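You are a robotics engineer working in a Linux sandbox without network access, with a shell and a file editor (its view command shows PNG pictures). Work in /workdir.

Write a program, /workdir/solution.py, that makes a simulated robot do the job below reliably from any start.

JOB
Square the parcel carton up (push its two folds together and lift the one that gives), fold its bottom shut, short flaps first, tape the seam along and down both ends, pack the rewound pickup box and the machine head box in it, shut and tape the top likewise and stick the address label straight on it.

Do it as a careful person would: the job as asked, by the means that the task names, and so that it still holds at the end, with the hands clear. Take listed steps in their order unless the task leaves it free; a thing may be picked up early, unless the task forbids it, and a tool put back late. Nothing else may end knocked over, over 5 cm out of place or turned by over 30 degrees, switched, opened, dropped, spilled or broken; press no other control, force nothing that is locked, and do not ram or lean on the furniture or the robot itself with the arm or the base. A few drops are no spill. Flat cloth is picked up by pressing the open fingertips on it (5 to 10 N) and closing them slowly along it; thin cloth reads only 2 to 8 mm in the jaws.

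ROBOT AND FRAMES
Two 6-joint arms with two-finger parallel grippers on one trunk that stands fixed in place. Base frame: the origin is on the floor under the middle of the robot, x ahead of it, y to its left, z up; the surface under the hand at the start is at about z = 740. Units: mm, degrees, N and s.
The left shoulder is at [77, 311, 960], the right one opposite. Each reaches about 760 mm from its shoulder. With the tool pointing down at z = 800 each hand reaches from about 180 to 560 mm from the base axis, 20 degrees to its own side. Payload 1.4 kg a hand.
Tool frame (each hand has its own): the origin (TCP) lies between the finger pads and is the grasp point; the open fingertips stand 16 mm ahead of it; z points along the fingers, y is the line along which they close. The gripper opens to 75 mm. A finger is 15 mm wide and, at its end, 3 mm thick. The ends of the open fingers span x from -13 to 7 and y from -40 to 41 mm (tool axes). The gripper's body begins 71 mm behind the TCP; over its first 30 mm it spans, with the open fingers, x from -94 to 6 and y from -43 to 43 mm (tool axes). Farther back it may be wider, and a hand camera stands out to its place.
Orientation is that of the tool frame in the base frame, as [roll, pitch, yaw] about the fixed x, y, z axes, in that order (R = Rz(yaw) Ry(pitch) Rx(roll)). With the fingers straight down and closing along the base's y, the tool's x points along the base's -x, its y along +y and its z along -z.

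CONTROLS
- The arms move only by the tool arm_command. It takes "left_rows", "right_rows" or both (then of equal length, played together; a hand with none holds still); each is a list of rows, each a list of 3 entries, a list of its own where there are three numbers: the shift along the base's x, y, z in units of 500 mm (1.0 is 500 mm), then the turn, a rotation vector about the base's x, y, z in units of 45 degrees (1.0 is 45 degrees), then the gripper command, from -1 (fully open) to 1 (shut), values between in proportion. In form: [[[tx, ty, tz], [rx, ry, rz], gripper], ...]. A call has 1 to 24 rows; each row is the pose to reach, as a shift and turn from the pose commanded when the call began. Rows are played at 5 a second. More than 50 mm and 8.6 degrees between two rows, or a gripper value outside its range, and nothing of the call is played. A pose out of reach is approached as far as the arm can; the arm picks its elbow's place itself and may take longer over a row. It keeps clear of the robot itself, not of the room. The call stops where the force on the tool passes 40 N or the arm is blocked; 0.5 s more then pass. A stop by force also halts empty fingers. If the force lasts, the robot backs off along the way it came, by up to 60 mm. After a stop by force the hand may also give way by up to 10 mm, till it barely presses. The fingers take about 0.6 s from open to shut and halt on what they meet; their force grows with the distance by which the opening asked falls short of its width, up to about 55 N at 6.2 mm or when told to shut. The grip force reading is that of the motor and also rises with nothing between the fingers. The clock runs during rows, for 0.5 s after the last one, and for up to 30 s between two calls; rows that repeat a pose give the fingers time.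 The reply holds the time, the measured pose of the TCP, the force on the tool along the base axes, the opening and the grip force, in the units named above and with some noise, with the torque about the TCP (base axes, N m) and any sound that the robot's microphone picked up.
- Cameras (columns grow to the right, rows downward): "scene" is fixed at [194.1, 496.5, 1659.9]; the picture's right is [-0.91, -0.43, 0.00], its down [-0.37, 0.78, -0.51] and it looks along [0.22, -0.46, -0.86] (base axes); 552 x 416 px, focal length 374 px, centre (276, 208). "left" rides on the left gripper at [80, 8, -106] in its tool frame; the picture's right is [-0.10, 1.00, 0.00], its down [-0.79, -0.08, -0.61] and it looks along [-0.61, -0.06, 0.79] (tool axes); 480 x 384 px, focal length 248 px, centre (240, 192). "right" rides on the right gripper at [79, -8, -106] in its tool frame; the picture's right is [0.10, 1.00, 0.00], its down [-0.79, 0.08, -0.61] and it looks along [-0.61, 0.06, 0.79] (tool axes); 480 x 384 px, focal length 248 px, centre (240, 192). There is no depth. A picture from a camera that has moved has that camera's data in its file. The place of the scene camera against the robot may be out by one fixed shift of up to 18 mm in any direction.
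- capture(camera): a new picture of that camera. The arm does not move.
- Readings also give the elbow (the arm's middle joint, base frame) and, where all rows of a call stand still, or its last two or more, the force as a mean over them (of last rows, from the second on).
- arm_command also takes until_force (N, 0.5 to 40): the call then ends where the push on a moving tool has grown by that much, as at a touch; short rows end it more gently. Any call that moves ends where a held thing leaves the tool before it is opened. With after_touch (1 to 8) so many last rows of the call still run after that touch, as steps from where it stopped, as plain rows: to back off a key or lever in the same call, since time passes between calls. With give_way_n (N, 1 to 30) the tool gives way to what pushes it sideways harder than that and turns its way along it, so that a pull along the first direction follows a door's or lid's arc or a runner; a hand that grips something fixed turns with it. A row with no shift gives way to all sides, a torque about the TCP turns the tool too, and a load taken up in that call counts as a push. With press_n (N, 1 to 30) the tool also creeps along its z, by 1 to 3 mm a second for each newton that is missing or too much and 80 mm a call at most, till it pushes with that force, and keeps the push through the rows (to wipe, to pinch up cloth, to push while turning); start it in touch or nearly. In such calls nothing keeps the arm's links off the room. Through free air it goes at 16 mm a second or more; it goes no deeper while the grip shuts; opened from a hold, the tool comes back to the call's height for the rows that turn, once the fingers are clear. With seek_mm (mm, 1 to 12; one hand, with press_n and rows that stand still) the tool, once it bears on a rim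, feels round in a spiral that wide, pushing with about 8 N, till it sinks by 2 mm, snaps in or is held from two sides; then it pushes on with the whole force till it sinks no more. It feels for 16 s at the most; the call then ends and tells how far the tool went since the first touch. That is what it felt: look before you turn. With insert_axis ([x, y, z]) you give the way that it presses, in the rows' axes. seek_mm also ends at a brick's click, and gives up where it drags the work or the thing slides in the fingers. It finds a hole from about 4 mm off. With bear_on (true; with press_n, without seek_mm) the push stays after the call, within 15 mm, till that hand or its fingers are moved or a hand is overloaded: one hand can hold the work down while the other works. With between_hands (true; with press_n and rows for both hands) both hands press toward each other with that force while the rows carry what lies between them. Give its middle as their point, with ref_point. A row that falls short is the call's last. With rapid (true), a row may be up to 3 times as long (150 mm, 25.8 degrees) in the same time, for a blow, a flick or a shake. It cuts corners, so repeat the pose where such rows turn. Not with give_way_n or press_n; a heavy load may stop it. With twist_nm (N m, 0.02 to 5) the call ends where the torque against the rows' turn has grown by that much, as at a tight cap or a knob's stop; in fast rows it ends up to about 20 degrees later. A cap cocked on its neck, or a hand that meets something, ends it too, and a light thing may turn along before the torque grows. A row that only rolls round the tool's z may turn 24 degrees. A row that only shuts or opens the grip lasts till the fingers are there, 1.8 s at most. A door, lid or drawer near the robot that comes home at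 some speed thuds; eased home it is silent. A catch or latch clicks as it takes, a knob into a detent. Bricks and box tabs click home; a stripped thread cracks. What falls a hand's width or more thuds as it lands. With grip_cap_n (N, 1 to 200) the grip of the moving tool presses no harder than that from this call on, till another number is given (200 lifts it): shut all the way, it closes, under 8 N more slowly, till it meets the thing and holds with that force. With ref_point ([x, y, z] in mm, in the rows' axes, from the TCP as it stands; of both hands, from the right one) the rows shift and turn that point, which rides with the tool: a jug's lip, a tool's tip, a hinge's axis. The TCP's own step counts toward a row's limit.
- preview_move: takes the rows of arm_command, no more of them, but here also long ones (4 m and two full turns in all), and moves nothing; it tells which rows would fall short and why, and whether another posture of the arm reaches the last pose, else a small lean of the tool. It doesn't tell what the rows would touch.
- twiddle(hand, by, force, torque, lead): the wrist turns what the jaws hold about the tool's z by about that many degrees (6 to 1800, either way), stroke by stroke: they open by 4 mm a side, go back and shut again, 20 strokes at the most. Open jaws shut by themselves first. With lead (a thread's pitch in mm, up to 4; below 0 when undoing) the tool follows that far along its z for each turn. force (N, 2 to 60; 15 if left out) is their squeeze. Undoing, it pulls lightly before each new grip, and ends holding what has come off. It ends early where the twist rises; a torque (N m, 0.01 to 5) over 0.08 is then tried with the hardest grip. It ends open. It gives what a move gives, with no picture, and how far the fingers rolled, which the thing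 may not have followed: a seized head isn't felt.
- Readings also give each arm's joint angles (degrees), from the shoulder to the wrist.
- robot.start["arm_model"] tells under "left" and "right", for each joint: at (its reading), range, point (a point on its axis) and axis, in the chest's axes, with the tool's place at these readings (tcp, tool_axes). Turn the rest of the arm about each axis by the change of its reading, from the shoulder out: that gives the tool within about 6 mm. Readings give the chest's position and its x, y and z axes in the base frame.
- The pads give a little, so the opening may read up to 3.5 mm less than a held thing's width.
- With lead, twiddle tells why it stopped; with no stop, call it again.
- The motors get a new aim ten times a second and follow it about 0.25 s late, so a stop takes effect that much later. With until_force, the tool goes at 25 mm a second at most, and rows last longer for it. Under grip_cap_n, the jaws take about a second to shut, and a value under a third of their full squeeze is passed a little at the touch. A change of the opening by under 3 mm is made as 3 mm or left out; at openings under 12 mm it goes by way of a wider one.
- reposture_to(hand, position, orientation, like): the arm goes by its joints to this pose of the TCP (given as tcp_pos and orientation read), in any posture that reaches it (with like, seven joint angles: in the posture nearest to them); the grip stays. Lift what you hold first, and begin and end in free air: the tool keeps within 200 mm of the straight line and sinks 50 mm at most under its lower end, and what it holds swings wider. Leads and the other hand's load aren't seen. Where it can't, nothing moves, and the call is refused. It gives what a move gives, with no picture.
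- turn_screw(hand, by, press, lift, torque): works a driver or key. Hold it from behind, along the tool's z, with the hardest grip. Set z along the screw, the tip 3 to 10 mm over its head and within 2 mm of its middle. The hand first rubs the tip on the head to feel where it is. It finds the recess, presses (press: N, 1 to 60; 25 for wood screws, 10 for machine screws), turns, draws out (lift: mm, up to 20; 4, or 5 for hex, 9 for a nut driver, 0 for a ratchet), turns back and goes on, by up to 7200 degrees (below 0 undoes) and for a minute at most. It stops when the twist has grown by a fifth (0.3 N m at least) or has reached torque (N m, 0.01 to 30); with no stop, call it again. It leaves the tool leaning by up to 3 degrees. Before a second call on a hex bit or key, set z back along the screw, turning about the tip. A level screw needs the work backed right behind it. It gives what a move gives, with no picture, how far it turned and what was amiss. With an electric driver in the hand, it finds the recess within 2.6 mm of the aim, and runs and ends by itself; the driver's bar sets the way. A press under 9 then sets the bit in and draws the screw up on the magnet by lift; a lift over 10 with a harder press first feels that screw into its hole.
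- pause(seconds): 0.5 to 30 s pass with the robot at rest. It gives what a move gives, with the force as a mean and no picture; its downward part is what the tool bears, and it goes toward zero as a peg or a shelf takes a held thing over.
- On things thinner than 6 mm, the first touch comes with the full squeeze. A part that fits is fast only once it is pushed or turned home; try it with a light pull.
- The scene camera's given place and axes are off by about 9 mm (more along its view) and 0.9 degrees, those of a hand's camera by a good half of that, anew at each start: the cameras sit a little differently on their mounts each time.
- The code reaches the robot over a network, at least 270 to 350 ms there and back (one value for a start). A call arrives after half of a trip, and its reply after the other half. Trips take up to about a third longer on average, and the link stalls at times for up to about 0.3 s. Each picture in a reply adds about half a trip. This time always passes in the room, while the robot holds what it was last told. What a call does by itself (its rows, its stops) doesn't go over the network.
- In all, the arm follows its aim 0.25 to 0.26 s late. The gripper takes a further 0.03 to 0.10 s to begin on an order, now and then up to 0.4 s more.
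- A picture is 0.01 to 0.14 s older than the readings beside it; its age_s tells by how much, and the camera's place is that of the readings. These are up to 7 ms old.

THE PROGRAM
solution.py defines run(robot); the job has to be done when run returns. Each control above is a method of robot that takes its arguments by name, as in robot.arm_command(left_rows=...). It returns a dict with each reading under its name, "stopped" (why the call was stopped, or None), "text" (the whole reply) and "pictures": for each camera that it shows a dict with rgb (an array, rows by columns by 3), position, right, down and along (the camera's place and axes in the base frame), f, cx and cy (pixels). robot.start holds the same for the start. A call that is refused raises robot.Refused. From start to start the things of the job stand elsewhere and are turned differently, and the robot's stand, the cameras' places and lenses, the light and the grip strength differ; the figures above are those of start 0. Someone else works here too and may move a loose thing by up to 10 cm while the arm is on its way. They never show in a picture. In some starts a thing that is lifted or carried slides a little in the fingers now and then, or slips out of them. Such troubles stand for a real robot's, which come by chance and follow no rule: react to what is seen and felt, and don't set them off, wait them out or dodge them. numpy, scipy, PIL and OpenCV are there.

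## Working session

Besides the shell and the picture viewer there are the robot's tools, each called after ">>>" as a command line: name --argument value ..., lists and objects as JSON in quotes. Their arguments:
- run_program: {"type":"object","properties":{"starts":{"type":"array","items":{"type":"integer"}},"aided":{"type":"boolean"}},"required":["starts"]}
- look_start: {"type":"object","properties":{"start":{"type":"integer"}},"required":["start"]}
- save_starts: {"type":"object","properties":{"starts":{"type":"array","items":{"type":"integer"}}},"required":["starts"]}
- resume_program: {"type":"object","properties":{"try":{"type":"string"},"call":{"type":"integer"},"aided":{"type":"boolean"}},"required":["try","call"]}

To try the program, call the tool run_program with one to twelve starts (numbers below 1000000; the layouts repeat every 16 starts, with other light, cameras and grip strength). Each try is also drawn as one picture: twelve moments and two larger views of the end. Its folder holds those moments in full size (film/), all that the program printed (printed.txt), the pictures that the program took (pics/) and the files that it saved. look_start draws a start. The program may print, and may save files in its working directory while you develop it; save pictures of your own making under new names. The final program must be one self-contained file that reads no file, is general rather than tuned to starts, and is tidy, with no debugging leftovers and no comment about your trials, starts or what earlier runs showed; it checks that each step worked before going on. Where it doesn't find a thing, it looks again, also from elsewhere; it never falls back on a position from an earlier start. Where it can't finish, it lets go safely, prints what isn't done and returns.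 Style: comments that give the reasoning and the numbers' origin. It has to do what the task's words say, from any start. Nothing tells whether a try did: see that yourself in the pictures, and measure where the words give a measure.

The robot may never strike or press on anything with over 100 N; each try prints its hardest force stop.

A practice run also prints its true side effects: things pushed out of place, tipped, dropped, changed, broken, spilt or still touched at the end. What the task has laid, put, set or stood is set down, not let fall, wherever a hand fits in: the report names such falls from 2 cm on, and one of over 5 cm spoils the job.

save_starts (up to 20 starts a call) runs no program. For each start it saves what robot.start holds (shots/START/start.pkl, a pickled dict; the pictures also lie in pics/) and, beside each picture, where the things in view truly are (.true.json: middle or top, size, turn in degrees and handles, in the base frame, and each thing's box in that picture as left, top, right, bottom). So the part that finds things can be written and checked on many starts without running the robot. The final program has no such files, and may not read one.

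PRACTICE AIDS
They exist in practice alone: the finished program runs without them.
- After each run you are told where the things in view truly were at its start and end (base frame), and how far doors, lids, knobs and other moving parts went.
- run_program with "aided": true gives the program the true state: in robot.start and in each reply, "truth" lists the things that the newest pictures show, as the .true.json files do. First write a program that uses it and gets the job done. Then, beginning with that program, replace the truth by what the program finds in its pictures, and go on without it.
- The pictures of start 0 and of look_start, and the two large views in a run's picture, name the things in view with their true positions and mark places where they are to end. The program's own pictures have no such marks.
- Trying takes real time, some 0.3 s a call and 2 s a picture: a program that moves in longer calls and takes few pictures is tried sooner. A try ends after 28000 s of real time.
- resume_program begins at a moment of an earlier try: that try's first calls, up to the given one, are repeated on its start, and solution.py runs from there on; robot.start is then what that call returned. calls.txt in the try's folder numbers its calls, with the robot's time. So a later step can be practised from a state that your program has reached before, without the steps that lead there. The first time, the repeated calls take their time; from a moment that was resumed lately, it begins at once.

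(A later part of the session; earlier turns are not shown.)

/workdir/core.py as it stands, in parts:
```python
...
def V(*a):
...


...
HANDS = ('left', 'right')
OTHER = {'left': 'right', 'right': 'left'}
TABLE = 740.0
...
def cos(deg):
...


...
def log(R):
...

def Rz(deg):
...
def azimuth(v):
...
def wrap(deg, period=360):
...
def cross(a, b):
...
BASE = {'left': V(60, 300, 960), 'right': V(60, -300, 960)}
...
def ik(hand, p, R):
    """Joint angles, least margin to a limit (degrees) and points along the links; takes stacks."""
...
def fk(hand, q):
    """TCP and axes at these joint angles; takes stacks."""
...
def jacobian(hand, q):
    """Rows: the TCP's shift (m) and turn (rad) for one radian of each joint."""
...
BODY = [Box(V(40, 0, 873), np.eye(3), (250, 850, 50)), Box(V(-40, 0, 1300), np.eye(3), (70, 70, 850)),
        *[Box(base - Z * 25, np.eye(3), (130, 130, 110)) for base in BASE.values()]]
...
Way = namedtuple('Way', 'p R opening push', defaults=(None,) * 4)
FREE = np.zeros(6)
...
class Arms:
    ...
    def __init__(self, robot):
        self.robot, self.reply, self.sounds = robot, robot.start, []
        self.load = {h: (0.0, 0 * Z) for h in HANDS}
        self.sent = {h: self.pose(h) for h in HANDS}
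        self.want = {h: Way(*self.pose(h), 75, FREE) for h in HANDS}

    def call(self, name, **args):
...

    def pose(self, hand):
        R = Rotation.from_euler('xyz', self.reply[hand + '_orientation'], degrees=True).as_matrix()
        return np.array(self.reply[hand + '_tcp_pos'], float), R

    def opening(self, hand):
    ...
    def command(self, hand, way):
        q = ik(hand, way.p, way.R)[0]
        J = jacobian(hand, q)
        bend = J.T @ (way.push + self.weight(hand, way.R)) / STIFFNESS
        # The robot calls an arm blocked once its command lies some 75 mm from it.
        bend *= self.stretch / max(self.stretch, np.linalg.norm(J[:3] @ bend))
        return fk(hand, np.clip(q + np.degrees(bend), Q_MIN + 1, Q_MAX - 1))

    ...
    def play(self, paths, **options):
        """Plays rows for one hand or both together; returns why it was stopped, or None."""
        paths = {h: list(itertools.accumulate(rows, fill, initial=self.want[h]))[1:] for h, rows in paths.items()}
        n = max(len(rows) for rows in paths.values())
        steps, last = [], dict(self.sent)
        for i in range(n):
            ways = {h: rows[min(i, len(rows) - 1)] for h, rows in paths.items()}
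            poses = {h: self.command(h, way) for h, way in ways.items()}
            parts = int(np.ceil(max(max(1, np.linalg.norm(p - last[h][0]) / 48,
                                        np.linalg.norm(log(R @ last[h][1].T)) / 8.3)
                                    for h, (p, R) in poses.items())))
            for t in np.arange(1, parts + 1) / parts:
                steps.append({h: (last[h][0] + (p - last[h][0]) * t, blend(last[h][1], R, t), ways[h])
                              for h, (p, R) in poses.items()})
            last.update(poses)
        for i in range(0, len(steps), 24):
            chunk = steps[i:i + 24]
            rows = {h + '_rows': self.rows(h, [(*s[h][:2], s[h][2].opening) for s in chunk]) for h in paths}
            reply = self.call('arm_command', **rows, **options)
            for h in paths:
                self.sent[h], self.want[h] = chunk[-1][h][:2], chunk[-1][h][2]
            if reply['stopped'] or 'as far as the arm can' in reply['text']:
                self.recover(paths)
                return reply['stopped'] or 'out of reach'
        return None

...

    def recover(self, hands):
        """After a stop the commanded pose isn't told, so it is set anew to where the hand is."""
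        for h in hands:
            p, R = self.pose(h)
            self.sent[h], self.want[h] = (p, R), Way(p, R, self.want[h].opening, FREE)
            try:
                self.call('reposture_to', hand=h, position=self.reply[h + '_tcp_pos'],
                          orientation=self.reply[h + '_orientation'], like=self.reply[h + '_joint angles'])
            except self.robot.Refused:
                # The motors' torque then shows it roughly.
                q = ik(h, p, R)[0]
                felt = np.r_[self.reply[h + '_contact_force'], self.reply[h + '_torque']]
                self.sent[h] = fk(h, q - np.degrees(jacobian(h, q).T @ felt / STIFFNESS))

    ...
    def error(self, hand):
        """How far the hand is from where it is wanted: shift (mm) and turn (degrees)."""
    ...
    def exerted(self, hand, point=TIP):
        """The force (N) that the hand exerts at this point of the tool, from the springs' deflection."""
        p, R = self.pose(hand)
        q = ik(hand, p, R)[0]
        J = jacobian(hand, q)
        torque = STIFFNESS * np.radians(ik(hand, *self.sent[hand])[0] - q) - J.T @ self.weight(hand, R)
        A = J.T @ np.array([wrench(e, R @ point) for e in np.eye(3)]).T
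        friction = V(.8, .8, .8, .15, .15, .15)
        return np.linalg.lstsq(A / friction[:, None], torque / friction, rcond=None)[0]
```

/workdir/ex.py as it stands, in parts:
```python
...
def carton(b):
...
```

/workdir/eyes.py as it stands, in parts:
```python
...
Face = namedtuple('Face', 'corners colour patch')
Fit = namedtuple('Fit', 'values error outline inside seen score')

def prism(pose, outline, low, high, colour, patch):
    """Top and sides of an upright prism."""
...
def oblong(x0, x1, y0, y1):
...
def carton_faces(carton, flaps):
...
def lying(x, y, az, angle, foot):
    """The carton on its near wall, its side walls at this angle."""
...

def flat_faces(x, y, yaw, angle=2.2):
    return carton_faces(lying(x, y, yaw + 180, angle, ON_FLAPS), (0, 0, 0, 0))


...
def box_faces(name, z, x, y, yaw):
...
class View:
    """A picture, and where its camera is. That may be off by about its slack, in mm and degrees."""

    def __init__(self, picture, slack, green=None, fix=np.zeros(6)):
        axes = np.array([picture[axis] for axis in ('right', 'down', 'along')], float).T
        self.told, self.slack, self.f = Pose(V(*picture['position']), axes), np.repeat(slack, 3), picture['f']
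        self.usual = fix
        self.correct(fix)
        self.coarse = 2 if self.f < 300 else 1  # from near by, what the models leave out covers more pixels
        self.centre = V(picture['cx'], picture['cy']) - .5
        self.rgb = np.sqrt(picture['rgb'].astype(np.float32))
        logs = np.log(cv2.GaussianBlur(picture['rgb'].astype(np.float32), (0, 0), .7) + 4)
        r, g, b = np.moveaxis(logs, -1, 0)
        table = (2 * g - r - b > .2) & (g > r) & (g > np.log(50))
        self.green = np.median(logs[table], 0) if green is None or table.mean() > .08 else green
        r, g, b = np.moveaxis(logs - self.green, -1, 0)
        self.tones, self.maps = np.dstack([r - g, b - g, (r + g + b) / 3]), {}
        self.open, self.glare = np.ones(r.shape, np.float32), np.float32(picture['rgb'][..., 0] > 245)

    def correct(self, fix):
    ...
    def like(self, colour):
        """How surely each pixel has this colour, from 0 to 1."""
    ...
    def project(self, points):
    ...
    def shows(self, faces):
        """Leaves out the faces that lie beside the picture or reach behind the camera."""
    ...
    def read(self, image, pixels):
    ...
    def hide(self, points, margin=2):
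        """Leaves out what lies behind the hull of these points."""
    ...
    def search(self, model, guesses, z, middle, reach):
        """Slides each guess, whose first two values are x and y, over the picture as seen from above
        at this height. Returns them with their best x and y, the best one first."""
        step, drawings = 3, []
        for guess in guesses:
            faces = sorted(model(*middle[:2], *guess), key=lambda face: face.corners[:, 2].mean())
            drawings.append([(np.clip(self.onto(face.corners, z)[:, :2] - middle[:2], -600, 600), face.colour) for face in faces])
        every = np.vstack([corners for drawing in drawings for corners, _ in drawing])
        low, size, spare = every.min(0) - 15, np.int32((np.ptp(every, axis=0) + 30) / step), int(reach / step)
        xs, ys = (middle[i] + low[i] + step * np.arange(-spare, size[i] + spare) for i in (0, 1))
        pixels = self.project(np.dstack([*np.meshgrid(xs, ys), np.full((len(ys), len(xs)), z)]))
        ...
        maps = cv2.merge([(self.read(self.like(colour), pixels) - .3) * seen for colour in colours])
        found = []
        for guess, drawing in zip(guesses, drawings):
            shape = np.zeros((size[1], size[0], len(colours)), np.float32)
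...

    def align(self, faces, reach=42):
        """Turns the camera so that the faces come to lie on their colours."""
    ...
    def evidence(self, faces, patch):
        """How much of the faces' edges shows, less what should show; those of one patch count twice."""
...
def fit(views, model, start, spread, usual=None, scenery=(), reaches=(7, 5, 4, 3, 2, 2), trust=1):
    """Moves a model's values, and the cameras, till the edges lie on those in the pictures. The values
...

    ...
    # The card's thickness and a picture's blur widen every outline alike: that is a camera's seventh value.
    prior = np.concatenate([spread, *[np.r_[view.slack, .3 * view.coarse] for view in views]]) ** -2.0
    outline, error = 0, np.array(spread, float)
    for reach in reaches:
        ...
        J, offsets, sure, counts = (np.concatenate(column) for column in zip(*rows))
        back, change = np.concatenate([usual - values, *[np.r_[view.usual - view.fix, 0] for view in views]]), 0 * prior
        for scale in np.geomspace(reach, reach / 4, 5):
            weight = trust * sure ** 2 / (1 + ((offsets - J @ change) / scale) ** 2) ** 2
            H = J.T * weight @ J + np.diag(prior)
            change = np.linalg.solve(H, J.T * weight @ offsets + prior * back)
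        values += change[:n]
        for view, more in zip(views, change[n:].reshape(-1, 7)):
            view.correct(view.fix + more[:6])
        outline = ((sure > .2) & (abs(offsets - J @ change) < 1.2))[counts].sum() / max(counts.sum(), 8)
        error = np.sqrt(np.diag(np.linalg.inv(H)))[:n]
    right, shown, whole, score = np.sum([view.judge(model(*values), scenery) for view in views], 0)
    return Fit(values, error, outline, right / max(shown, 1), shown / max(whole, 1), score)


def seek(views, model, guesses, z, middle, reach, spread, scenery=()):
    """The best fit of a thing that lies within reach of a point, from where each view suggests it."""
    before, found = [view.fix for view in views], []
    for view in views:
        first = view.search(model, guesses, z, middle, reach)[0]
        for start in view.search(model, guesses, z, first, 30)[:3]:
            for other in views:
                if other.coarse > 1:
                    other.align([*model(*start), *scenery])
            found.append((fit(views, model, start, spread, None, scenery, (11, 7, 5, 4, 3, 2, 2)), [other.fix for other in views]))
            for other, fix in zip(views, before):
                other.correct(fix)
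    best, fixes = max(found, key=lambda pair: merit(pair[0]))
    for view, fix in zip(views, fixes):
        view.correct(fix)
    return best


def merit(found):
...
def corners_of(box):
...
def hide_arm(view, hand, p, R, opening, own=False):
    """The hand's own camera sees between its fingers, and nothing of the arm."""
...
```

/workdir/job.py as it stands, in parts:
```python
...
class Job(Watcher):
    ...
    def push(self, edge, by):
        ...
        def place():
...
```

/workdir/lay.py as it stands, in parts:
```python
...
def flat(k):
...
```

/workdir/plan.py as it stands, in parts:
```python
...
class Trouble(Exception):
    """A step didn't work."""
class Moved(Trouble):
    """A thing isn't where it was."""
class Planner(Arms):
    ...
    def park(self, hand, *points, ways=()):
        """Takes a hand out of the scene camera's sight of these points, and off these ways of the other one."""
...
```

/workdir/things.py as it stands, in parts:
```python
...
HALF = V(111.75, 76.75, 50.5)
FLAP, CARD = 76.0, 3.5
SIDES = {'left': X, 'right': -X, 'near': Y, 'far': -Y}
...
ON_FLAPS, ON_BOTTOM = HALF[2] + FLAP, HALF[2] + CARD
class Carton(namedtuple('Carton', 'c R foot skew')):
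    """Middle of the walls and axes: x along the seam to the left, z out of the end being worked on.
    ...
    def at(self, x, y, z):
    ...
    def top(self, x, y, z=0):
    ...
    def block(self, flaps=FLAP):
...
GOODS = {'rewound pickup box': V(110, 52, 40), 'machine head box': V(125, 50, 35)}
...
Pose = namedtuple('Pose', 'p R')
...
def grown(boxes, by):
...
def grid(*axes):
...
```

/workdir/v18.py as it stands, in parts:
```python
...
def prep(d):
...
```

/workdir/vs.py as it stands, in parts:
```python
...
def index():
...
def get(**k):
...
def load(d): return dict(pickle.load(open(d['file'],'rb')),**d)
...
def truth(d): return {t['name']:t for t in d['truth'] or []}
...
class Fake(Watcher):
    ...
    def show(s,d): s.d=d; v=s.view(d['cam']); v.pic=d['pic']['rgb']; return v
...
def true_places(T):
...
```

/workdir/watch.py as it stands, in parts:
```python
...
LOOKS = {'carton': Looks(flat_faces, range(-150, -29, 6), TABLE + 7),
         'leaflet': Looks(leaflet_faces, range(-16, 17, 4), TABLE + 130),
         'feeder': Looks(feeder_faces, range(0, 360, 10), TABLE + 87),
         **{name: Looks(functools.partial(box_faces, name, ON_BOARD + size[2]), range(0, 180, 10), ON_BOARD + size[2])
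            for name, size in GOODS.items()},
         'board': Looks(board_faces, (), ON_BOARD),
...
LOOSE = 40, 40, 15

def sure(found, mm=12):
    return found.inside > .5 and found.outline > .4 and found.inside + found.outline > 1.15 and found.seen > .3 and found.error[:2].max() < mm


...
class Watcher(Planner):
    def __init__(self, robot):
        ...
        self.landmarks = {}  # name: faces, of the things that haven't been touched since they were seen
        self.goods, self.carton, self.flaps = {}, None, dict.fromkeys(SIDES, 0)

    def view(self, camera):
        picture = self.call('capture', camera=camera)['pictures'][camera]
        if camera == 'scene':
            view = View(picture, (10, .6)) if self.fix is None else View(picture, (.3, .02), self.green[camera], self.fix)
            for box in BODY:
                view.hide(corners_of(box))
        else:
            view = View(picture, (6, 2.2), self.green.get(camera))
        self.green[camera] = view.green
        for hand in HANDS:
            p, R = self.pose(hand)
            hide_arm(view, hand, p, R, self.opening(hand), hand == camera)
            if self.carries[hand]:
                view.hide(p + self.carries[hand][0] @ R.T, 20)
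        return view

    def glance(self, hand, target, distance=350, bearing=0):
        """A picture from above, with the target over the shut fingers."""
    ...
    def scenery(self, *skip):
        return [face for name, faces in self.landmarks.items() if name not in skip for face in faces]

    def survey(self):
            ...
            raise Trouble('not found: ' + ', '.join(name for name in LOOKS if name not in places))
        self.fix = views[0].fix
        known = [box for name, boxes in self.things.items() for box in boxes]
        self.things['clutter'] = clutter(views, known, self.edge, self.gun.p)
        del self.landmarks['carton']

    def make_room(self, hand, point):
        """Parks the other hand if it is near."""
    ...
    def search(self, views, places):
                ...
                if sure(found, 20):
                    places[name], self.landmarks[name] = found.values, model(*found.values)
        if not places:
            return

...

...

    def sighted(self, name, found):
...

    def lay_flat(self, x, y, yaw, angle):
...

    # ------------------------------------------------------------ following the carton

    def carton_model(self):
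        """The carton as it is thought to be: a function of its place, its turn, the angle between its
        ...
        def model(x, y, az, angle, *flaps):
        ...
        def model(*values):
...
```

```bash
cd /workdir && cat > v23.py <<'E'
from v18 import *
def one(d):
    d=load(d); S=d['state']
    try: w,t=prep(d)
    except Exception: return None
    T=truth(d); h=d['cam']
    if S.get('carries',{}).get(h) is not None: return None
    F=[]; P=true_places(T)
    if 'parcel carton inside' in T and d['step'] not in('survey',) and t is not None and d['tag'].split()[-1] in ('carton','find'):
        t=np.array(t); 
        if np.isnan(t[4:]).any(): t[4:]=np.where(np.isnan(t[4:]),[w.flaps[s] for s in SIDES],t[4:])
        if w.carton is None or w.carton.R[2,2]<.5: t[4:]=0
        F+=carton_faces(*w.carton_model()[0](*t))
    elif d['step']=='survey' and 'carton' in P: F+=flat_faces(*P['carton'])
    for n in 'feeder','board','gun','leaflet':
        if n in P and (n!='gun' or S.get('carries',{}).get('right') is None): F+=LOOKS[n].model(*P[n])
    for n in GOODS:
        if n in P and T[n]['foot_top_z'][0]>749: F+=box_faces(n,T[n]['foot_top_z'][1],*P[n])
    try: v=w.show(d)
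    except Exception: return None
    if not v.shows(F) or np.isnan(v.green).any(): return None
    v.align(F); f=fit([v],lambda z:F,[0],[1],reaches=(11,7,5,4,3,2,2))
    p,R=d['pose'][h]; dl=v.fix[:3]+(exp(v.fix[3:])-np.eye(3))@(p-v.told.p)
    return dict(run=d['run'],k=d['k'],n=d['n'],step=d['step'],h=h,p=p,R=R,cam=v.told.p,fix=v.fix,dl=dl,o=f.outline,i=f.inside)
if __name__=='__main__':
    D=[d for d in get(cam=lambda c:c!='scene',k=lambda k:k<16,run=lambda r:r>=68) if d['tag'][:7] in('confirm','gun','flat','board','find')]
    G={}
    for d in D: G.setdefault(d['k'],[]).append(d)
    D=sum([g for k,g in G.items() if k in(3,2,10,14,15,4)],[]); print(len(D))
    with Pool(2) as p: O=[o for o in p.map(one,D) if o]
    pickle.dump(O,open('v/bias.pkl','wb')); print(len(O),sum(o['o']>.6 for o in O))
E
export OMP_NUM_THREADS=1; time python v23.py 2>&1 | tail -3
cat > v24.py <<'E'
from watch import *; import pickle
np.set_printoptions(precision=1,suppress=True,linewidth=200)
O=[o for o in pickle.load(open('v/bias.pkl','rb')) if o['o']>.6 and o['i']>.6]
def rows(o):
    q=ik(o['h'],o['p'],o['R'])[0]; J=jacobian(o['h'],q); A=np.vstack([J[:3]*1000*np.pi/180,J[3:]])
    arm=o['p']-o['cam']; M=np.vstack([np.c_[o['R'],np.array([np.cross(np.radians(e),arm) for e in o['R'].T]).T],np.c_[0*o['R'],o['R']]])
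    return np.c_[A,M,np.eye(6)[:,:3]],np.r_[o['dl'],o['fix'][3:]]
W=np.array([2,2,2,.7,.7,.7]); prior=np.r_[.5,.5,.5,2,2,2,3,3,3,.3,.3,.3,2,2,2]
for key in sorted({(o['k'],o['h']) for o in O}):
    S=[]
    for o in O:
        if (o['k'],o['h'])==key and all(np.linalg.norm(o['p']-s['p'])>15 or np.linalg.norm(o['R']-s['R'])>.2 for s in S): S.append(o)
    if len(S)<6: continue
    AB=[rows(o) for o in S]; E=[]
    def solve(AB):
        A=np.vstack([a/W[:,None] for a,b in AB]); b=np.concatenate([b/W for a,b in AB]); return np.linalg.solve(A.T@A+np.diag(prior**-2.),A.T@b)
    for i,(a,b) in enumerate(AB): E.append(b-a@solve(AB[:i]+AB[i+1:]))
    print(key,len(S),'raw',np.sqrt(np.mean([b**2 for a,b in AB],0)),'loo',np.sqrt(np.mean(np.square(E),0)),'x',solve(AB))
E
python v24.py
```

```text
numpy/_core/_methods.py:136: RuntimeWarning: invalid value encountered in divide
  ret = um.true_divide(
318 267
(2, 'left') 11 raw [2.6 4.8 5.8 1.5 0.8 1.5] loo [2.6 3.2 3.1 0.9 0.5 0.4] x [ 0.7  0.7 -0.6  0.8 -1.8  1.6  0.6 -1.7  5.1  0.   0.   0.1 -0.6 -1.6  1.8]
(2, 'right') 12 raw [5.6 8.7 2.9 2.  1.9 4.4] loo [4.  4.1 3.1 0.8 0.9 0.5] x [-0.3  0.1  0.4  1.2 -0.5  4.2  4.1 -2.5 -1.6 -0.9  0.2  0.1  4.1  0.2 -0.9]
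(3, 'left') 7 raw [5.7 3.8 7.1 2.9 1.2 1.4] loo [2.1 2.6 3.1 1.4 0.8 0.4] x [-0.2 -0.  -0.3  2.2  0.8  1.8  4.3 -2.9 -0.2 -0.   0.4  0.1  4.5 -2.  -0.2]
(3, 'right') 17 raw [1.8 4.5 2.8 1.1 1.3 0.4] loo [1.7 2.1 2.8 0.4 0.8 0.3] x [-0.   0.  -0.1 -1.2  0.6 -0.2 -0.3 -1.2  0.4  0.3 -0.1  0.  -3.9  0.3  0.2]
(4, 'left') 10 raw [5.2 9.5 9.6 4.3 4.2 0.5] loo [4.  1.5 2.3 1.  0.7 0.4] x [ 0.6  0.6 -0.   4.8  1.   0.6 -4.5 -4.6  4.3 -0.4 -0.   0.1 11.1 -2.7 -0.1]
(4, 'right') 15 raw [6.  7.  6.9 2.  1.7 1. ] loo [3.9 2.7 2.8 0.7 0.6 0.8] x [-0.2  0.4  0.1 -2.6  0.9  0.4  5.1 -0.7 -7.7  0.3 -0.   0.  -6.3 -2.1  0.9]
(10, 'left') 12 raw [5.3 2.  5.1 2.4 1.4 1.2] loo [2.2 3.  3.4 1.1 0.6 0.7] x [-0.1  0.2  0.  -2.1 -1.4 -0.9  4.5  3.1 -1.3  0.1 -0.2 -0.1 -5.2  2.4  2.9]
(10, 'right') 15 raw [2.6 4.6 2.4 1.2 1.4 2.1] loo [1.9 2.2 2.8 0.4 0.5 0.4] x [ 0.1  0.1  0.2  0.6 -1.2  2.1 -1.1 -3.  -1.2 -0.3 -0.1  0.1  3.  -0.8 -0.1]
(14, 'left') 8 raw [ 8.6 10.2 13.1  3.4  2.8  1. ] loo [6.  6.6 2.9 1.2 1.1 1.1] x [ 1.   1.1 -0.3  4.1 -0.6  1.2 -4.8  0.8  6.8 -0.3 -0.5  0.   7.4 -4.   0.9]
(14, 'right') 13 raw [1.6 7.9 5.6 1.  1.8 1. ] loo [1.8 3.3 1.3 0.3 0.6 0.5] x [ 0.1  0.2 -0.2 -1.4  0.5 -1.   1.4 -0.8 -8.2  0.  -0.3 -0.  -3.7 -2.5 -2.1]
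(15, 'left') 13 raw [8.8 5.2 8.  1.5 2.2 1.6] loo [3.1 2.1 1.8 1.  0.7 0.7] x [ 0.2  0.4 -0.5  2.1  0.5 -1.1 -0.1  6.7  5.4 -0.2 -0.  -0.2  4.5 -1.4  1.4]
(15, 'right') 15 raw [4.7 4.7 2.2 1.1 0.8 2. ] loo [2.1 2.6 2.2 0.7 0.6 0.5] x [-0.2 -0.1  0.1  0.6 -0.1  1.8 -0.6  2.3 -0.3 -0.7 -0.2 -0.   0.6  1.1 -0.5]
real	0m16.192s
user	0m30.854s
sys	0m0.597s
```

```bash
cd /workdir && cat >> v24.py <<'E'
print('---')
import re,glob
from vs import get,load
for k in (2,4,10,14,15):
    for f in sorted(glob.glob(f'runs/08[3-9]_start{k}/log.txt')):
        L=open(f).read(); run=int(f[5:8])
        for m in list(re.finditer(r'#(\d+) t\d+ closing (7\d\d) (7\d\d) ',L))[:1]:
            n=int(m[1]); D=[d for d in get(run=run,k=k,tag='confirm carton',cam='scene') if d['n']<n]
            if not D: continue
            d=load(D[-1]); out=[]
            for h,z in zip(HANDS,m.groups()[1:]):
                S=[]
                for o in O:
                    if (o['k'],o['h'])==(k,h) and all(np.linalg.norm(o['p']-s['p'])>15 or np.linalg.norm(o['R']-s['R'])>.2 for s in S): S.append(o)
                x=solve([rows(o) for o in S]); p,R=d['pose'][h]; p=p-Z*45; a,_=rows(dict(h=h,p=p,R=R,cam=p+R@V(80,0,-106)))
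                out+=[h,740-int(z),'joints %.1f base %.1f mount %.1f'%((a[:,:6]@x[:6])[2],x[-1],(a[:,6:12]@x[6:12])[2])]
            print(run,k,*out)
E
python v24.py | sed -n '/---/,$p'; sed -n '/^def ik/,/^def jacobian/p' core.py; sed -n '/^BASE/p' core.py
```

```text
---
def ik(hand, p, R):
    """Joint angles, least margin to a limit (degrees) and points along the links; takes stacks."""
    W = p - R @ HAND - BASE[hand]
    a = np.arctan2(W[..., 1], W[..., 0])
    ca, sa = np.cos(a), np.sin(a)

    def in_plane(v):
        return ca * v[..., 0] + sa * v[..., 1], ca * v[..., 1] - sa * v[..., 0], v[..., 2]

    def point(r, z):
        return BASE[hand] + np.stack([(20 + r) * ca, (20 + r) * sa, z], -1)

    zx, zy, zz = in_plane(R[..., 2])
    xx, xy, xz = in_plane(R[..., 0])
    yaw, pitch = np.arcsin(np.clip(zy, -1, 1)), np.arctan2(-zz, zx)
    cp, sp = np.cos(pitch), np.sin(pitch)
    roll = np.arctan2(np.cos(yaw) * xy - np.sin(yaw) * (xx * cp - xz * sp), -xx * sp - xz * cp)
    r, z = np.hypot(W[..., 0], W[..., 1]) - 20 - WRIST * cp, W[..., 2] + WRIST * sp
    d = np.hypot(r, z)
    bend = np.arccos(np.clip((d * d - UPPER ** 2 - FORE ** 2) / (2 * UPPER * FORE), -1, 1))
    j2 = np.arctan2(r, z) - np.arctan2(FORE * np.sin(bend), UPPER + FORE * np.cos(bend))
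    j3 = bend + np.radians(CRANK)
    q = np.degrees(np.stack([a, j2, j3, pitch + np.pi / 2 - j2 - j3, yaw, roll], -1))
    margin = np.minimum(np.minimum(q - Q_MIN, Q_MAX - q).min(-1), (UPPER + FORE - d) / 2)
    elbow, wrist, last = point(UPPER * np.sin(j2), UPPER * np.cos(j2)), point(r, z), W + BASE[hand]
    motor = last + 55 * np.stack([sp * ca, sp * sa, cp], -1)
    links = np.stack([elbow, .67 * elbow + .33 * wrist, .33 * elbow + .67 * wrist, wrist, last, motor], -2)
    return q, margin, links


def fk(hand, q):
    """TCP and axes at these joint angles; takes stacks."""
    a, j2, j3, j4, yaw, roll = np.moveaxis(q, -1, 0)[..., None]
    fore, pitch = j2 + j3 - CRANK, j2 + j3 + j4 - 90
    out, side = cos(a) * X + sin(a) * Y, cos(a) * Y - sin(a) * X
    ahead, below = cos(pitch) * out - sin(pitch) * Z, -sin(pitch) * out - cos(pitch) * Z
    last = (BASE[hand] + out * (20 + UPPER * sin(j2) + FORE * sin(fore))
            + Z * (UPPER * cos(j2) + FORE * cos(fore)) + WRIST * ahead)
    z, y = cos(yaw) * ahead + sin(yaw) * side, cos(yaw) * side - sin(yaw) * ahead
    x = cos(roll) * below + sin(roll) * y
    R = np.stack([x, np.cross(z, x), z], -1)
    return last + R @ HAND, R


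def jacobian(hand, q):
BASE = {'left': V(60, 300, 960), 'right': V(60, -300, 960)}Traceback (most recent call last):
  File "/workdir/v24.py", line 33, in <module>
    x=solve([rows(o) for o in S]); p,R=d['pose'][h]; p=p-Z*45; a,_=rows(dict(h=h,p=p,R=R,cam=p+R@V(80,0,-106)))
                                                                   ~~~~^^^^^^^^^^^^^^^^^^^^^^^^^^^^^^^^^^^^^^^^
  File "/workdir/v24.py", line 7, in rows
    return np.c_[A,M,np.eye(6)[:,:3]],np.r_[o['dl'],o['fix'][3:]]
                                            ~^^^^^^
KeyError: 'dl'
```

```bash
cd /workdir && sed -i "s/rows(dict(h=h,p=p,R=R,cam=p+R@V(80,0,-106)))/rows(dict(h=h,p=p,R=R,cam=p+R@V(80,0,-106),dl=Z,fix=np.zeros(6)))/; s/for k in (2,4,10,14,15):/for k in (2,3,4,10,14,15):/; s/08\[3-9\]_start/0[78][0-9]_start/" v24.py && python v24.py | sed -n '/---/,$p'
```

```text
---
76 2 left -4 joints -3.5 base 1.8 mount -4.6 right 1 joints 3.8 base -0.9 mount 1.5
79 2 left -2 joints -3.1 base 1.8 mount -4.4 right 1 joints 3.5 base -0.9 mount 1.1
89 2 left -1 joints -1.8 base 1.8 mount -4.0 right 2 joints 2.9 base -0.9 mount 0.5
76 4 left -4 joints -5.3 base -0.1 mount -3.3 right -1 joints -5.2 base 0.9 mount 7.3
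79 4 left -2 joints -4.2 base -0.1 mount -3.6 right 0 joints -4.2 base 0.9 mount 6.7
80 4 left -13 joints -12.3 base -0.1 mount -0.8 right -5 joints -7.3 base 0.9 mount 7.9
89 4 left -8 joints -9.4 base -0.1 mount -2.3 right 0 joints -4.0 base 0.9 mount 5.9
76 10 left 1 joints -1.3 base 2.9 mount 1.2 right -1 joints -0.6 base -0.1 mount -0.4
79 10 left -3 joints -1.1 base 2.9 mount 1.1 right 0 joints -0.5 base -0.1 mount 0.2
89 10 left 2 joints 0.6 base 2.9 mount 0.5 right -1 joints -0.0 base -0.1 mount -0.2
79 14 left -12 joints -6.0 base 0.9 mount -6.1 right -3 joints -2.7 base -2.1 mount 6.8
80 14 left -6 joints -8.6 base 0.9 mount -6.0 right -5 joints -3.4 base -2.1 mount 6.8
89 14 left -7 joints -8.8 base 0.9 mount -6.0 right -4 joints -3.2 base -2.1 mount 7.2
76 15 left -3 joints -4.3 base 1.4 mount -8.7 right -1 joints 0.9 base -0.5 mount 1.9
79 15 left -2 joints -3.1 base 1.4 mount -7.9 right -1 joints 0.7 base -0.5 mount 1.2
80 15 left -2 joints -3.1 base 1.4 mount -7.9 right 0 joints 2.0 base -0.5 mount 1.9
```

```bash
cd /workdir && mkdir -p old && for f in core eyes watch job plan aided; do cp $f.py old/${f}16a.py; done && python - <<'E'
import re
def sub(f,a,b,n=1):
    s=open(f).read(); assert s.count(a)>=1,(f,a); assert n==0 or s.count(a)==n,(f,a,s.count(a)); open(f,'w').write(s.replace(a,b))
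# ---- core
sub('core.py','''        self.sent = {h: self.pose(h) for h in HANDS}
''','''        self.bias = {h: np.zeros(9) for h in HANDS}  # what the joints' readings (degrees) and the arm's place (mm) are off by
        self.sent = {h: self.reading(h) for h in HANDS}
''')
sub('core.py','''    def pose(self, hand):
        R = Rotation.from_euler('xyz', self.reply[hand + '_orientation'], degrees=True).as_matrix()
        return np.array(self.reply[hand + '_tcp_pos'], float), R
''','''    def reading(self, hand):
        R = Rotation.from_euler('xyz', self.reply[hand + '_orientation'], degrees=True).as_matrix()
        return np.array(self.reply[hand + '_tcp_pos'], float), R

    def pose(self, hand):
        p, R = fk(hand, ik(hand, *self.reading(hand))[0] + self.bias[hand][:6])
        return p + self.bias[hand][6:9], R
''')
sub('core.py','''        q = ik(hand, way.p, way.R)[0]
        J = jacobian(hand, q)
        bend =''','''        q = ik(hand, way.p - self.bias[hand][6:9], way.R)[0] - self.bias[hand][:6]
        J = jacobian(hand, q)
        bend =''')
sub('core.py','''                self.recover(paths)
                return reply['stopped'] or 'out of reach'
''','''                idle = {h: [self.want[h]] for h in HANDS if h not in paths and self.want[h].push.any()}
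                self.recover()
                if idle:
                    self.play(idle)
                return reply['stopped'] or 'out of reach'
''')
sub('core.py','''    def recover(self, hands):
        """After a stop the commanded pose isn't told, so it is set anew to where the hand is."""
        for h in hands:
            p, R = self.pose(h)
            self.sent[h], self.want[h] = (p, R), Way(p, R, self.want[h].opening, FREE)
''','''    def recover(self):
        """After a stop the commanded poses aren't told, so they are set anew to where the hands are."""
        for h in HANDS:
            p, R = self.sent[h] = self.reading(h)
            self.want[h] = Way(*self.pose(h), self.want[h].opening, FREE)
''')
sub('core.py','''        p, R = self.pose(hand)
        q = ik(hand, p, R)[0]
        J = jacobian(hand, q)
        torque =''','''        p, R = self.reading(hand)
        q = ik(hand, p, R)[0]
        J = jacobian(hand, q)
        torque =''')
# ---- eyes
sub('eyes.py','''    """A picture, and where its camera is. That may be off by about its slack, in mm and degrees."""

    def __init__(self, picture, slack, green=None, fix=np.zeros(6)):''','''    """A picture, and where its camera is: as told, but for a fix (mm, degrees) with a covariance, its doubt."""

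    def __init__(self, picture, fix, doubt, green=None):''')
sub('eyes.py','''        self.told, self.slack, self.f = Pose(V(*picture['position']), axes), np.repeat(slack, 3), picture['f']
        self.usual = fix
        self.correct(fix)
''','''        self.told, self.f = Pose(V(*picture['position']), axes), picture['f']
        self.usual, self.trust, self.doubt = fix, np.linalg.inv(doubt), doubt  # the first two stay as they were beforehand
        self.correct(fix)
''')
sub('eyes.py','''    prior = np.concatenate([spread, *[np.r_[view.slack, .3 * view.coarse] for view in views]]) ** -2.0
''','''    prior = block_diag(*np.power(spread, -2.0), *[block_diag(view.trust, (.3 * view.coarse) ** -2) for view in views])
''')
sub('eyes.py','''for view in views]]), 0 * prior
''','''for view in views]]), 0 * prior[0]
''')
sub('eyes.py','''            H = J.T * weight @ J + np.diag(prior)
            change = np.linalg.solve(H, J.T * weight @ offsets + prior * back)
''','''            doubt = np.linalg.inv(J.T * weight @ J + prior)
            change = doubt @ (J.T * weight @ offsets + prior @ back)
''')
sub('eyes.py','''        for view, more in zip(views, change[n:].reshape(-1, 7)):
            view.correct(view.fix + more[:6])
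''','''        for view, k in zip(views, range(n, len(change), 7)):
            view.correct(view.fix + change[k:k + 6])
            view.doubt = doubt[k:k + 6, k:k + 6]
''')
sub('eyes.py',"np.sqrt(np.diag(np.linalg.inv(H)))[:n]","np.sqrt(np.diag(doubt))[:n]")
sub('eyes.py','''    before, found = [view.fix for view in views], []
''','''    found = []
''')
sub('eyes.py','''    for view in views:
        first = view.search(model, guesses, z, middle, reach)[0]
        for start in view.search(model, guesses, z, first, 30)[:3]:
            for other in views:
                if other.coarse > 1:
                    other.align([*model(*start), *scenery])
            found.append((fit(views, model, start, spread, None, scenery, (11, 7, 5, 4, 3, 2, 2)), [other.fix for other in views]))
            for other, fix in zip(views, before):
                other.correct(fix)
    best, fixes = max(found, key=lambda pair: merit(pair[0]))
    for view, fix in zip(views, fixes):
        view.correct(fix)
    return best
''','''    for view in views:
        first = view.search(model, guesses, z, middle, reach)[0]
        for start in view.search(model, guesses, z, first, 30)[:3 if len(views) < 2 else 2]:
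            trial = [copy.copy(other) for other in views]
            for other in trial:
                if other.coarse > 1:
                    other.align([*model(*start), *scenery])
            found.append(fit(trial, model, start, spread, None, scenery, (11, 7, 5, 4, 3, 2, 2)))
    return max(found, key=merit)
''')
sub('eyes.py',"'values error outline inside seen score'","'values error outline inside seen score views'")
sub('eyes.py',"shown / max(whole, 1), score)","shown / max(whole, 1), score, views)")
E
sed -n 1,16p core.py; sed -n '/^def find_route/,/^class Arms/p' core.py
```

```text
import functools
import itertools
import re
from collections import namedtuple

import cv2
import numpy as np
from scipy.optimize import least_squares
from scipy.sparse.csgraph import dijkstra
from scipy.spatial.transform import Rotation


# ---------------------------------------------------------------- geometry

def V(*a):
    return np.array(a, float)
def find_route(hand, start, goal, opening, boxes, held=None):
    """Joint angles along a free way between two postures, or None. A roadmap is searched, and
    only the legs of the shortest way are checked. Near its ends the way may be as tight as they are."""
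    def room(q):
        p, R = fk(hand, q)
        P, radii, margin = arm_balls(hand, p, R, opening)
        if held is not None:
            P = np.concatenate([P, p[:, None] + held[0] @ np.swapaxes(R, 1, 2)], 1)
            radii = np.r_[radii, held[1]]
        return np.where(margin > min(3, tightest), clearance(P, radii, boxes), -99), p

    def leg(a, b):
        return a + (b - a) * np.linspace(0, 1, 2 + int(np.abs(b - a) @ lever / 22))[:, None]

    def free(q):
        d, p = room(q)
        near = [e - 2 + .25 * np.linalg.norm(p - at, axis=1) for e, at in zip(ends, places)]
        return d >= np.minimum(wanted, np.minimum(*near))

    lever = V(8, 8, 7, 4, 3, 2)  # about the mm that the hand moves for a degree of each joint
    tightest = min(ik(hand, *fk(hand, q))[1] for q in (start, goal)) - 1
    ends, places = room(np.array([start, goal]))
    random = np.random.default_rng(0)
    for count, wanted in (0, 25), (100, 25), (100, 12), (400, 12), (400, 5):
        nodes = [start, goal]
        for q in start, goal:
            p, R = fk(hand, q)
            for back, up in itertools.product((0, 40, 90), (0, 40, 90, 160)):
                nodes.append(ik(hand, p - R[:, 2] * back + Z * up, R)[0])
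        for share in np.linspace(0, 1, 5 if count else 0):
            q = start + (goal - start) * share
            p, R = fk(hand, q)
            for nearer, up in itertools.product((0, 50, 110, 180), (0, 30, 70, 130, 200)):
                nodes.append(ik(hand, p - heading(q[0]) * nearer + Z * up, R)[0])
        t = random.random((count, 1))
        around = start + (goal - start) * t + random.normal(size=(count, 6)) * V(18, 18, 22, 22, 20, 25)
        nodes = np.vstack([nodes, around + V(0, -12, -5, 0, 0, 0)])
        keep = free(nodes) & (nodes > Q_MIN).all(1) & (nodes < Q_MAX).all(1)
        keep[:2] = True
        nodes = nodes[keep]
        cost = np.linalg.norm((nodes[:, None] - nodes) * lever, axis=2) + 40
        checked = set()
        for _ in range(40 + count // 2):
            length, before = dijkstra(cost, indices=0, return_predecessors=True)
            if not np.isfinite(length[1]):
                break
            route = [1]
            while route[0]:
                route.insert(0, before[route[0]])
            for i, j in zip(route, route[1:]):
                if (i, j) not in checked and not free(leg(nodes[i], nodes[j])).all():
                    cost[i, j] = cost[j, i] = 0
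                    break
                checked.add((i, j))
            else:
                return np.vstack([leg(nodes[i], nodes[j])[1:] for i, j in zip(route, route[1:])])
    return None


# A wanted state of a hand: TCP, axes, opening (mm) and the wrench that it is to exert.
Way = namedtuple('Way', 'p R opening push', defaults=(None,) * 4)
FREE = np.zeros(6)


def fill(last, way):
    """What a way leaves out stays as it was."""
    return Way(*(a if b is None else b for a, b in zip(last, way)))


class Arms:
```

```bash
cd /workdir && python - <<'E'
def sub(f,a,b,n=1):
    s=open(f).read(); assert s.count(a)>=1,(f,a); assert n==0 or s.count(a)==n,(f,a,s.count(a)); open(f,'w').write(s.replace(a,b))
sub('core.py','import functools\n','import copy\nimport functools\n')
sub('core.py','from collections import namedtuple','from collections import Counter, namedtuple')
sub('core.py','from scipy.optimize','from scipy.linalg import block_diag\nfrom scipy.optimize')
sub('core.py','''        self.bias = {h: np.zeros(9) for h in HANDS}  # what the joints' readings (degrees) and the arm's place (mm) are off by
''','''        self.bias = {h: np.zeros(15) for h in HANDS}  # of the joints (degrees), the arm's place (mm) and its camera's seat
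''')
f='watch.py'
sub(f,'''def sure(found, mm=12):
    return found.inside > .5 and found.outline > .4 and found.inside + found.outline > 1.15 and found.seen > .3 and found.error[:2].max() < mm
''','''
# Likely sizes of an arm's lasting errors: its six joints, its place, and its camera's shift and turn on the mount.
BIASES = V(.5, .5, .5, 2.2, 2.2, 2.2, 6, 6, 2, 3, 3, 5, .3, .3, .3)
PLAY = np.diag(V(2, 2, 2, .6, .6, .6) ** 2)  # what those leave unexplained in one picture
SCENE_DOUBT = np.diag(V(10, 10, 10, .6, .6, .6) ** 2)


def sure(found, mm=12, seen=.3):
    return (found.inside > .5 and found.outline > .4 and found.inside + found.outline > 1.15 and found.seen > seen
            and found.error[:2].max() < mm)


def camera_errors(hand, p, R, camera):
    """How the place and the turn of a hand's camera change with each of the arm's biases."""
    J = jacobian(hand, ik(hand, p, R)[0])
    joints = np.vstack([np.radians(J[:3] * 1000 + np.cross(J[3:].T, camera - p).T), J[3:]])
    return np.c_[joints, np.eye(6, 3), block_diag(R, R)]
''')
sub(f,'''        self.goods, self.carton, self.flaps = {}, None, dict.fromkeys(SIDES, 0)

    def view(self, camera):
        picture = self.call('capture', camera=camera)['pictures'][camera]
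        if camera == 'scene':
            view = View(picture, (10, .6)) if self.fix is None else View(picture, (.3, .02), self.green[camera], self.fix)
            for box in BODY:
                view.hide(corners_of(box))
        else:
            view = View(picture, (6, 2.2), self.green.get(camera))
        self.green[camera] = view.green
        for hand in HANDS:
            p, R = self.pose(hand)
            hide_arm(view, hand, p, R, self.opening(hand), hand == camera)
            if self.carries[hand]:
                view.hide(p + self.carries[hand][0] @ R.T, 20)
        return view
''','''        self.knowledge = {hand: np.diag(BIASES ** -2) for hand in HANDS}  # inverse covariance of the biases
        self.goods, self.carton, self.flaps = {}, None, dict.fromkeys(SIDES, 0)
        self.packed, self.taped = [], 0

    def view(self, camera, hands=HANDS):
        """A new picture, without what these hands hide."""
        picture = self.call('capture', camera=camera)['pictures'][camera]
        if camera != 'scene':
            A = camera_errors(camera, *self.reading(camera), picture['position'])
            view = View(picture, A @ self.bias[camera], A @ np.linalg.solve(self.knowledge[camera], A.T) + PLAY, self.green.get(camera))
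            view.hand, view.errors = camera, A
        elif self.fix is None:
            view = View(picture, np.zeros(6), SCENE_DOUBT)
        else:
            view = View(picture, self.fix, SCENE_DOUBT / 900, self.green[camera])
        self.green[camera] = view.green
        for box in BODY * (camera == 'scene'):
            view.hide(corners_of(box))
        for hand in hands:
            p, R = self.pose(hand)
            hide_arm(view, hand, p, R, self.opening(hand), hand == camera)
            if self.carries[hand]:
                view.hide(p + self.carries[hand][0] @ R.T, 20)
        return view

    def learn(self, views):
        """The readings are off mostly by a fixed angle in each joint. Every fitted picture of a hand's
        camera tells more about these, as a measurement does in a Kalman filter."""
        for view in views:
            if view.hand and (view.fix - view.usual) @ view.trust @ (view.fix - view.usual) < 40:
                after, A, hand = np.linalg.inv(view.doubt), view.errors, view.hand
                told = after - view.trust
                blur = A.T @ np.linalg.inv(np.eye(6) + told @ PLAY)
                self.knowledge[hand] = self.knowledge[hand] + blur @ told @ A
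                surprise = after @ view.fix - view.trust @ view.usual - told @ A @ self.bias[hand]
                self.bias[hand] = self.bias[hand] + np.linalg.solve(self.knowledge[hand], blur @ surprise)
''')
sub('eyes.py','''with a covariance, its doubt."""
''','''with a covariance, its doubt."""

    hand = None
''')
sub(f,'''        return [face for name, faces in self.landmarks.items() if name not in skip for face in faces]
''','''        faces = [face for name, faces in self.landmarks.items() if name not in skip for face in faces]
        if self.packed and self.taped < 2:
            floor = Pose(self.carton.at(0, 0, -HALF[2]), self.carton.R)
            faces += prism(floor, oblong(-80, 80, -62, 62), 0, 44, '', 'goods')
        return faces
''')
sub(f,'''        self.fix = views[0].fix
''','''        self.fix = views[0].fix
        self.learn(views)
''')
sub(f,'''                    places[name], self.landmarks[name] = found.values, model(*found.values)
''','''                    places[name], self.landmarks[name] = found.values, model(*found.values)
                    view.correct(found.views[0].fix)
''')
s=open(f).read(); s=s[:s.index("    # ------------------------------------------------------------ following the carton")]
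s+='''    # ------------------------------------------------------------ following the things

    def fit_carton(self, views, reach, carton, flaps):
        """Looks for the carton round where it is thought to be. Its values are its place and turn,
        the angle between its walls and those of its flaps."""
        def model(x, y, az, angle, *flaps):
            return carton_faces(posed(carton, x, y, az, angle), flaps)

        (x, y, z), angle, standing = carton.c, np.degrees(np.arccos(carton.skew)), carton.R[2, 2] > .5
        limp, open_ = carton.foot == ON_FLAPS and not standing, standing and min(flaps) < 80
        angles = (angle, 2.2, 25, 45, 65, 87) if limp and reach > 50 else (angle,)
        guesses = grid(azimuth(carton.R[:, 0]) + np.arange(-(reach // 18), reach // 18 + 1) * 6, angles, *zip(flaps))
        spread, scenery = (*LOOSE, 12 if limp else 3, *[7 if open_ else 1] * 4), self.scenery('carton')
        found = seek(views, model, guesses, z, V(x, y, 0), reach, spread, scenery)
        if not open_ or reach < 50:
            return found

        # A flap may stand far from where it was bent to.
        values = found.values
        for k, side in enumerate(SIDES, 4):
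            tried = [values] + [np.where(np.arange(8) == k, angle, values) for angle in range(-72, 93, 4)]
            values = max(tried, key=lambda other: sum(view.evidence(model(*other), side) for view in found.views)
                         - min(abs(other[k] - flaps[k - 4]) / 25, 1))
        return fit(found.views, model, values, spread, None, scenery, (4, 3, 2, 2))

    def postures(self):
        """The carton and its flaps as they should be, and then as they would be if the last step has gone wrong."""
        if self.carton is None:
            middle = self.flat.p + self.flat.R[:, 0] * HALF[1] * cos(self.angle)
            return [(lying(*middle[:2], azimuth(-self.flat.R[:, 0]), self.angle, ON_FLAPS), (0, 0, 0, 0))]
        carton, az = self.carton, azimuth(self.carton.R[:, 0])
        own = carton, [self.flaps[side] for side in SIDES]
        if self.taped > 1 or self.packed:
            return [own]

        def standing(foot, angle):
            return Carton(V(*carton.c[:2], TABLE + foot), Rz(az), foot, 0.), [angle] * 4

        others = [(lying(*carton.c[:2], az, 90, ON_BOTTOM if self.taped else ON_FLAPS), (0, 0, 0, 0)),
                  standing(ON_FLAPS, 90 * self.taped)] + [standing(ON_BOTTOM, 0)] * self.taped
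        return [own] + [other for other in others if other[0].foot != carton.foot or abs(other[0].R[2, 2] - carton.R[2, 2]) > .5]

    def locate(self, name, views, reach):
        """Looks for a thing round where it is thought to be. Returns the fit, how far off that is,
        and the function that takes it for true."""
        if name == 'carton':
            fits = []
            for carton, flaps in self.postures()[:1 if reach < 50 else None]:
                if not fits or fits[0][0].outline < .7:
                    fits.append((self.fit_carton(views, reach, carton, flaps), carton))
            found, carton = max(fits, key=lambda pair: merit(pair[0]))
            before, accept = self.postures()[0][0], functools.partial(self.put_carton, carton, *found.values)
            pose = Pose(before.c, before.R)
            toppled = 100 * (carton is not fits[0][1])
        else:
            pose = self.gun if name == 'gun' else self.label if name == 'feeder' else self.goods[name]
            (model, turns, z), toppled = LOOKS[name], 0
            if name in GOODS:
                model, z = functools.partial(box_faces, name, pose.p[2]), pose.p[2]
            turns = azimuth(pose.R[:, 0]) + (V(-8, 0, 8) if reach < 50 else np.arange(-1, 1, 2 / len(turns)) * len(turns) * 5)
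            found = seek(views, model, grid(turns), z, pose.p, reach, LOOSE, self.scenery(name))
            accept = functools.partial(self.put, name, *found.values, z)
        turn = wrap(found.values[2] - azimuth(pose.R[:, 0]), 360)
        self.sighted(name, found)
        return found, np.linalg.norm([*found.values[:2] - pose.p[:2], 2 * turn]) + toppled, accept

    def put_carton(self, carton, x, y, az, angle, *flaps):
        if self.carton is None:
            self.lay_flat(x, y, az + 180, angle if angle > 15 else 2)
        else:
            self.carton = posed(carton, x, y, az, angle)
            self.flaps = dict(zip(SIDES, flaps if self.carton.R[2, 2] > .5 else (0, 0, 0, 0)))

    def confirm(self, name, *hands):
        """Looks at a thing once more, from close by, before it is touched: someone may have moved it."""
        views = [self.view(camera) for camera in ('scene', *hands)]
        found, off, accept = self.locate(name, views, 30)
        if off > 12 or found.outline < .55 or not sure(found, seen=0):
            found, off, accept = max((found, off, accept), self.locate(name, views, 130), key=lambda seen: merit(seen[0]))
        if not sure(found, seen=0):
            if found.inside < .4:
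                raise Trouble(f'the {name} is not seen')
            return
        accept()
        self.learn(found.views)
        if off > 25:
            raise Moved(name)

    def find(self, name, middle, hands=HANDS, reach=130):
        """Finds a thing anew with these hands out of the way; where the scene camera won't do, with theirs."""
        for hand in hands:
            self.park(hand, middle, *[middle + V(x, y, 50) for x in (-90, 90) for y in (-110, 110)])
        views = [self.view('scene')]
        for bearing in 0, 0, 40, -40, None:
            found, _, accept = self.locate(name, views, reach)
            if sure(found, 4) and (found.outline > .55 or len(views) > 2):
                accept()
                return self.learn(found.views)
            if bearing is not None:
                hand = sorted(hands, key=lambda hand: np.linalg.norm(middle - BASE[hand]))[(len(views) - 1) % len(hands)]
                if OTHER[hand] in hands:
                    self.make_room(hand, middle)
                views = [*views[:1], *views[1:][-2:], self.glance(hand, middle, 380, bearing)]
        raise Trouble(f'the {name} is not found')

    def find_carton(self, *hands):
        self.find('carton', self.postures()[0][0].c, hands or HANDS)
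        self.allow_for_carton()

    def allow_for_carton(self):
        if self.carton is not None:
            self.things['carton'] = grown([self.carton.block(CARD if min(self.flaps.values()) > 80 else FLAP)], 5)

    def tape_aside(self, gun):
        """How far the tape, which runs from the roll to the roller as a band 50 mm wide, is seen beside
        where it would be on this gun. The left camera is set by the carton, so the result is too."""
        view, faces = self.view('left', ['left']), carton_faces(self.carton, self.flaps.values())
        view.align(faces)
        found = fit([view], lambda _: faces, [0], [1], reaches=(11, 7, 5, 4, 3, 2, 2))
        x, z = np.meshgrid(np.arange(-110., 0, 3), np.arange(-66., 67), indexing='ij')
        points = gun.p + np.dstack([x, np.interp(x, (-110, -60, 0), (6, 8, -5)), z]) @ gun.R.T
        rows = (points[..., 2] > self.carton.top(0, 0, 6)[2]).all(1)
        profile = view.read(view.like('orange'), view.project(points))[rows].mean(0)
        score = np.convolve(profile, np.repeat((-1, 1, -1), (8, 50, 8)), 'same') / 50
        self.sighted('tape', found._replace(values=V(score.argmax() - 66, score.max() * 100)))
        return gun.R[:, 2] * (score.argmax() - 66) if score.max() > .3 and found.outline > .5 else None
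'''
open(f,'w').write(s)
sub('eyes.py','''def flat_faces(''','''def posed(carton, x, y, az, angle):
    """A carton in the same posture at another place."""
    if carton.R[2, 2] < .5:
        return lying(x, y, az, np.clip(angle, 2.2, 140), carton.foot)
    return Carton(V(x, y, TABLE + carton.foot), Rz(az), carton.foot, cos(angle))


def flat_faces(''')
E
grep -n "def wrap" -A3 core.py; sed -n 1,14p v18.py | cut -c1-200; grep -n "^BODY" -A4 core.py
```

```text
60:def wrap(deg, period=360):
61-    return (deg + period / 2) % period - period / 2
62-
63-
from v14 import *
import time
np.set_printoptions(precision=0,suppress=True,linewidth=200)
def prep(d):
    w=Fake(); k=d['k']; w.fix=FIX[k]; S=d['state']; T=json.load(open(f'known/{k}.json')); T.update(truth(d)); P=true_places(T)
    w.green={'scene':None}
    for n in 'feeder','board','leaflet':
        if n in P: w.put(n,*P[n])
    w.carton=S.get('carton'); w.flaps=S.get('flaps',w.flaps); w.flat=S.get('flat'); w.angle=2.2; w.carries=S.get('carries',w.carries)
    if w.carton is None:
        c=lying(0,0,azimuth(-w.flat.R[:,0]),2,ON_FLAPS); t=true_carton(truth(d),c); w.angle=87 if t is not None and t[3]>50 else 2.2
    else: c=w.carton; t=true_carton(truth(d),c)
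    return w,t
def one(d):
194:BODY = [Box(V(40, 0, 873), np.eye(3), (250, 850, 50)), Box(V(-40, 0, 1300), np.eye(3), (70, 70, 850)),
195-        *[Box(base - Z * 25, np.eye(3), (130, 130, 110)) for base in BASE.values()]]
196-
197-
198-def clearance(P, radii, boxes, floor=TABLE):
```

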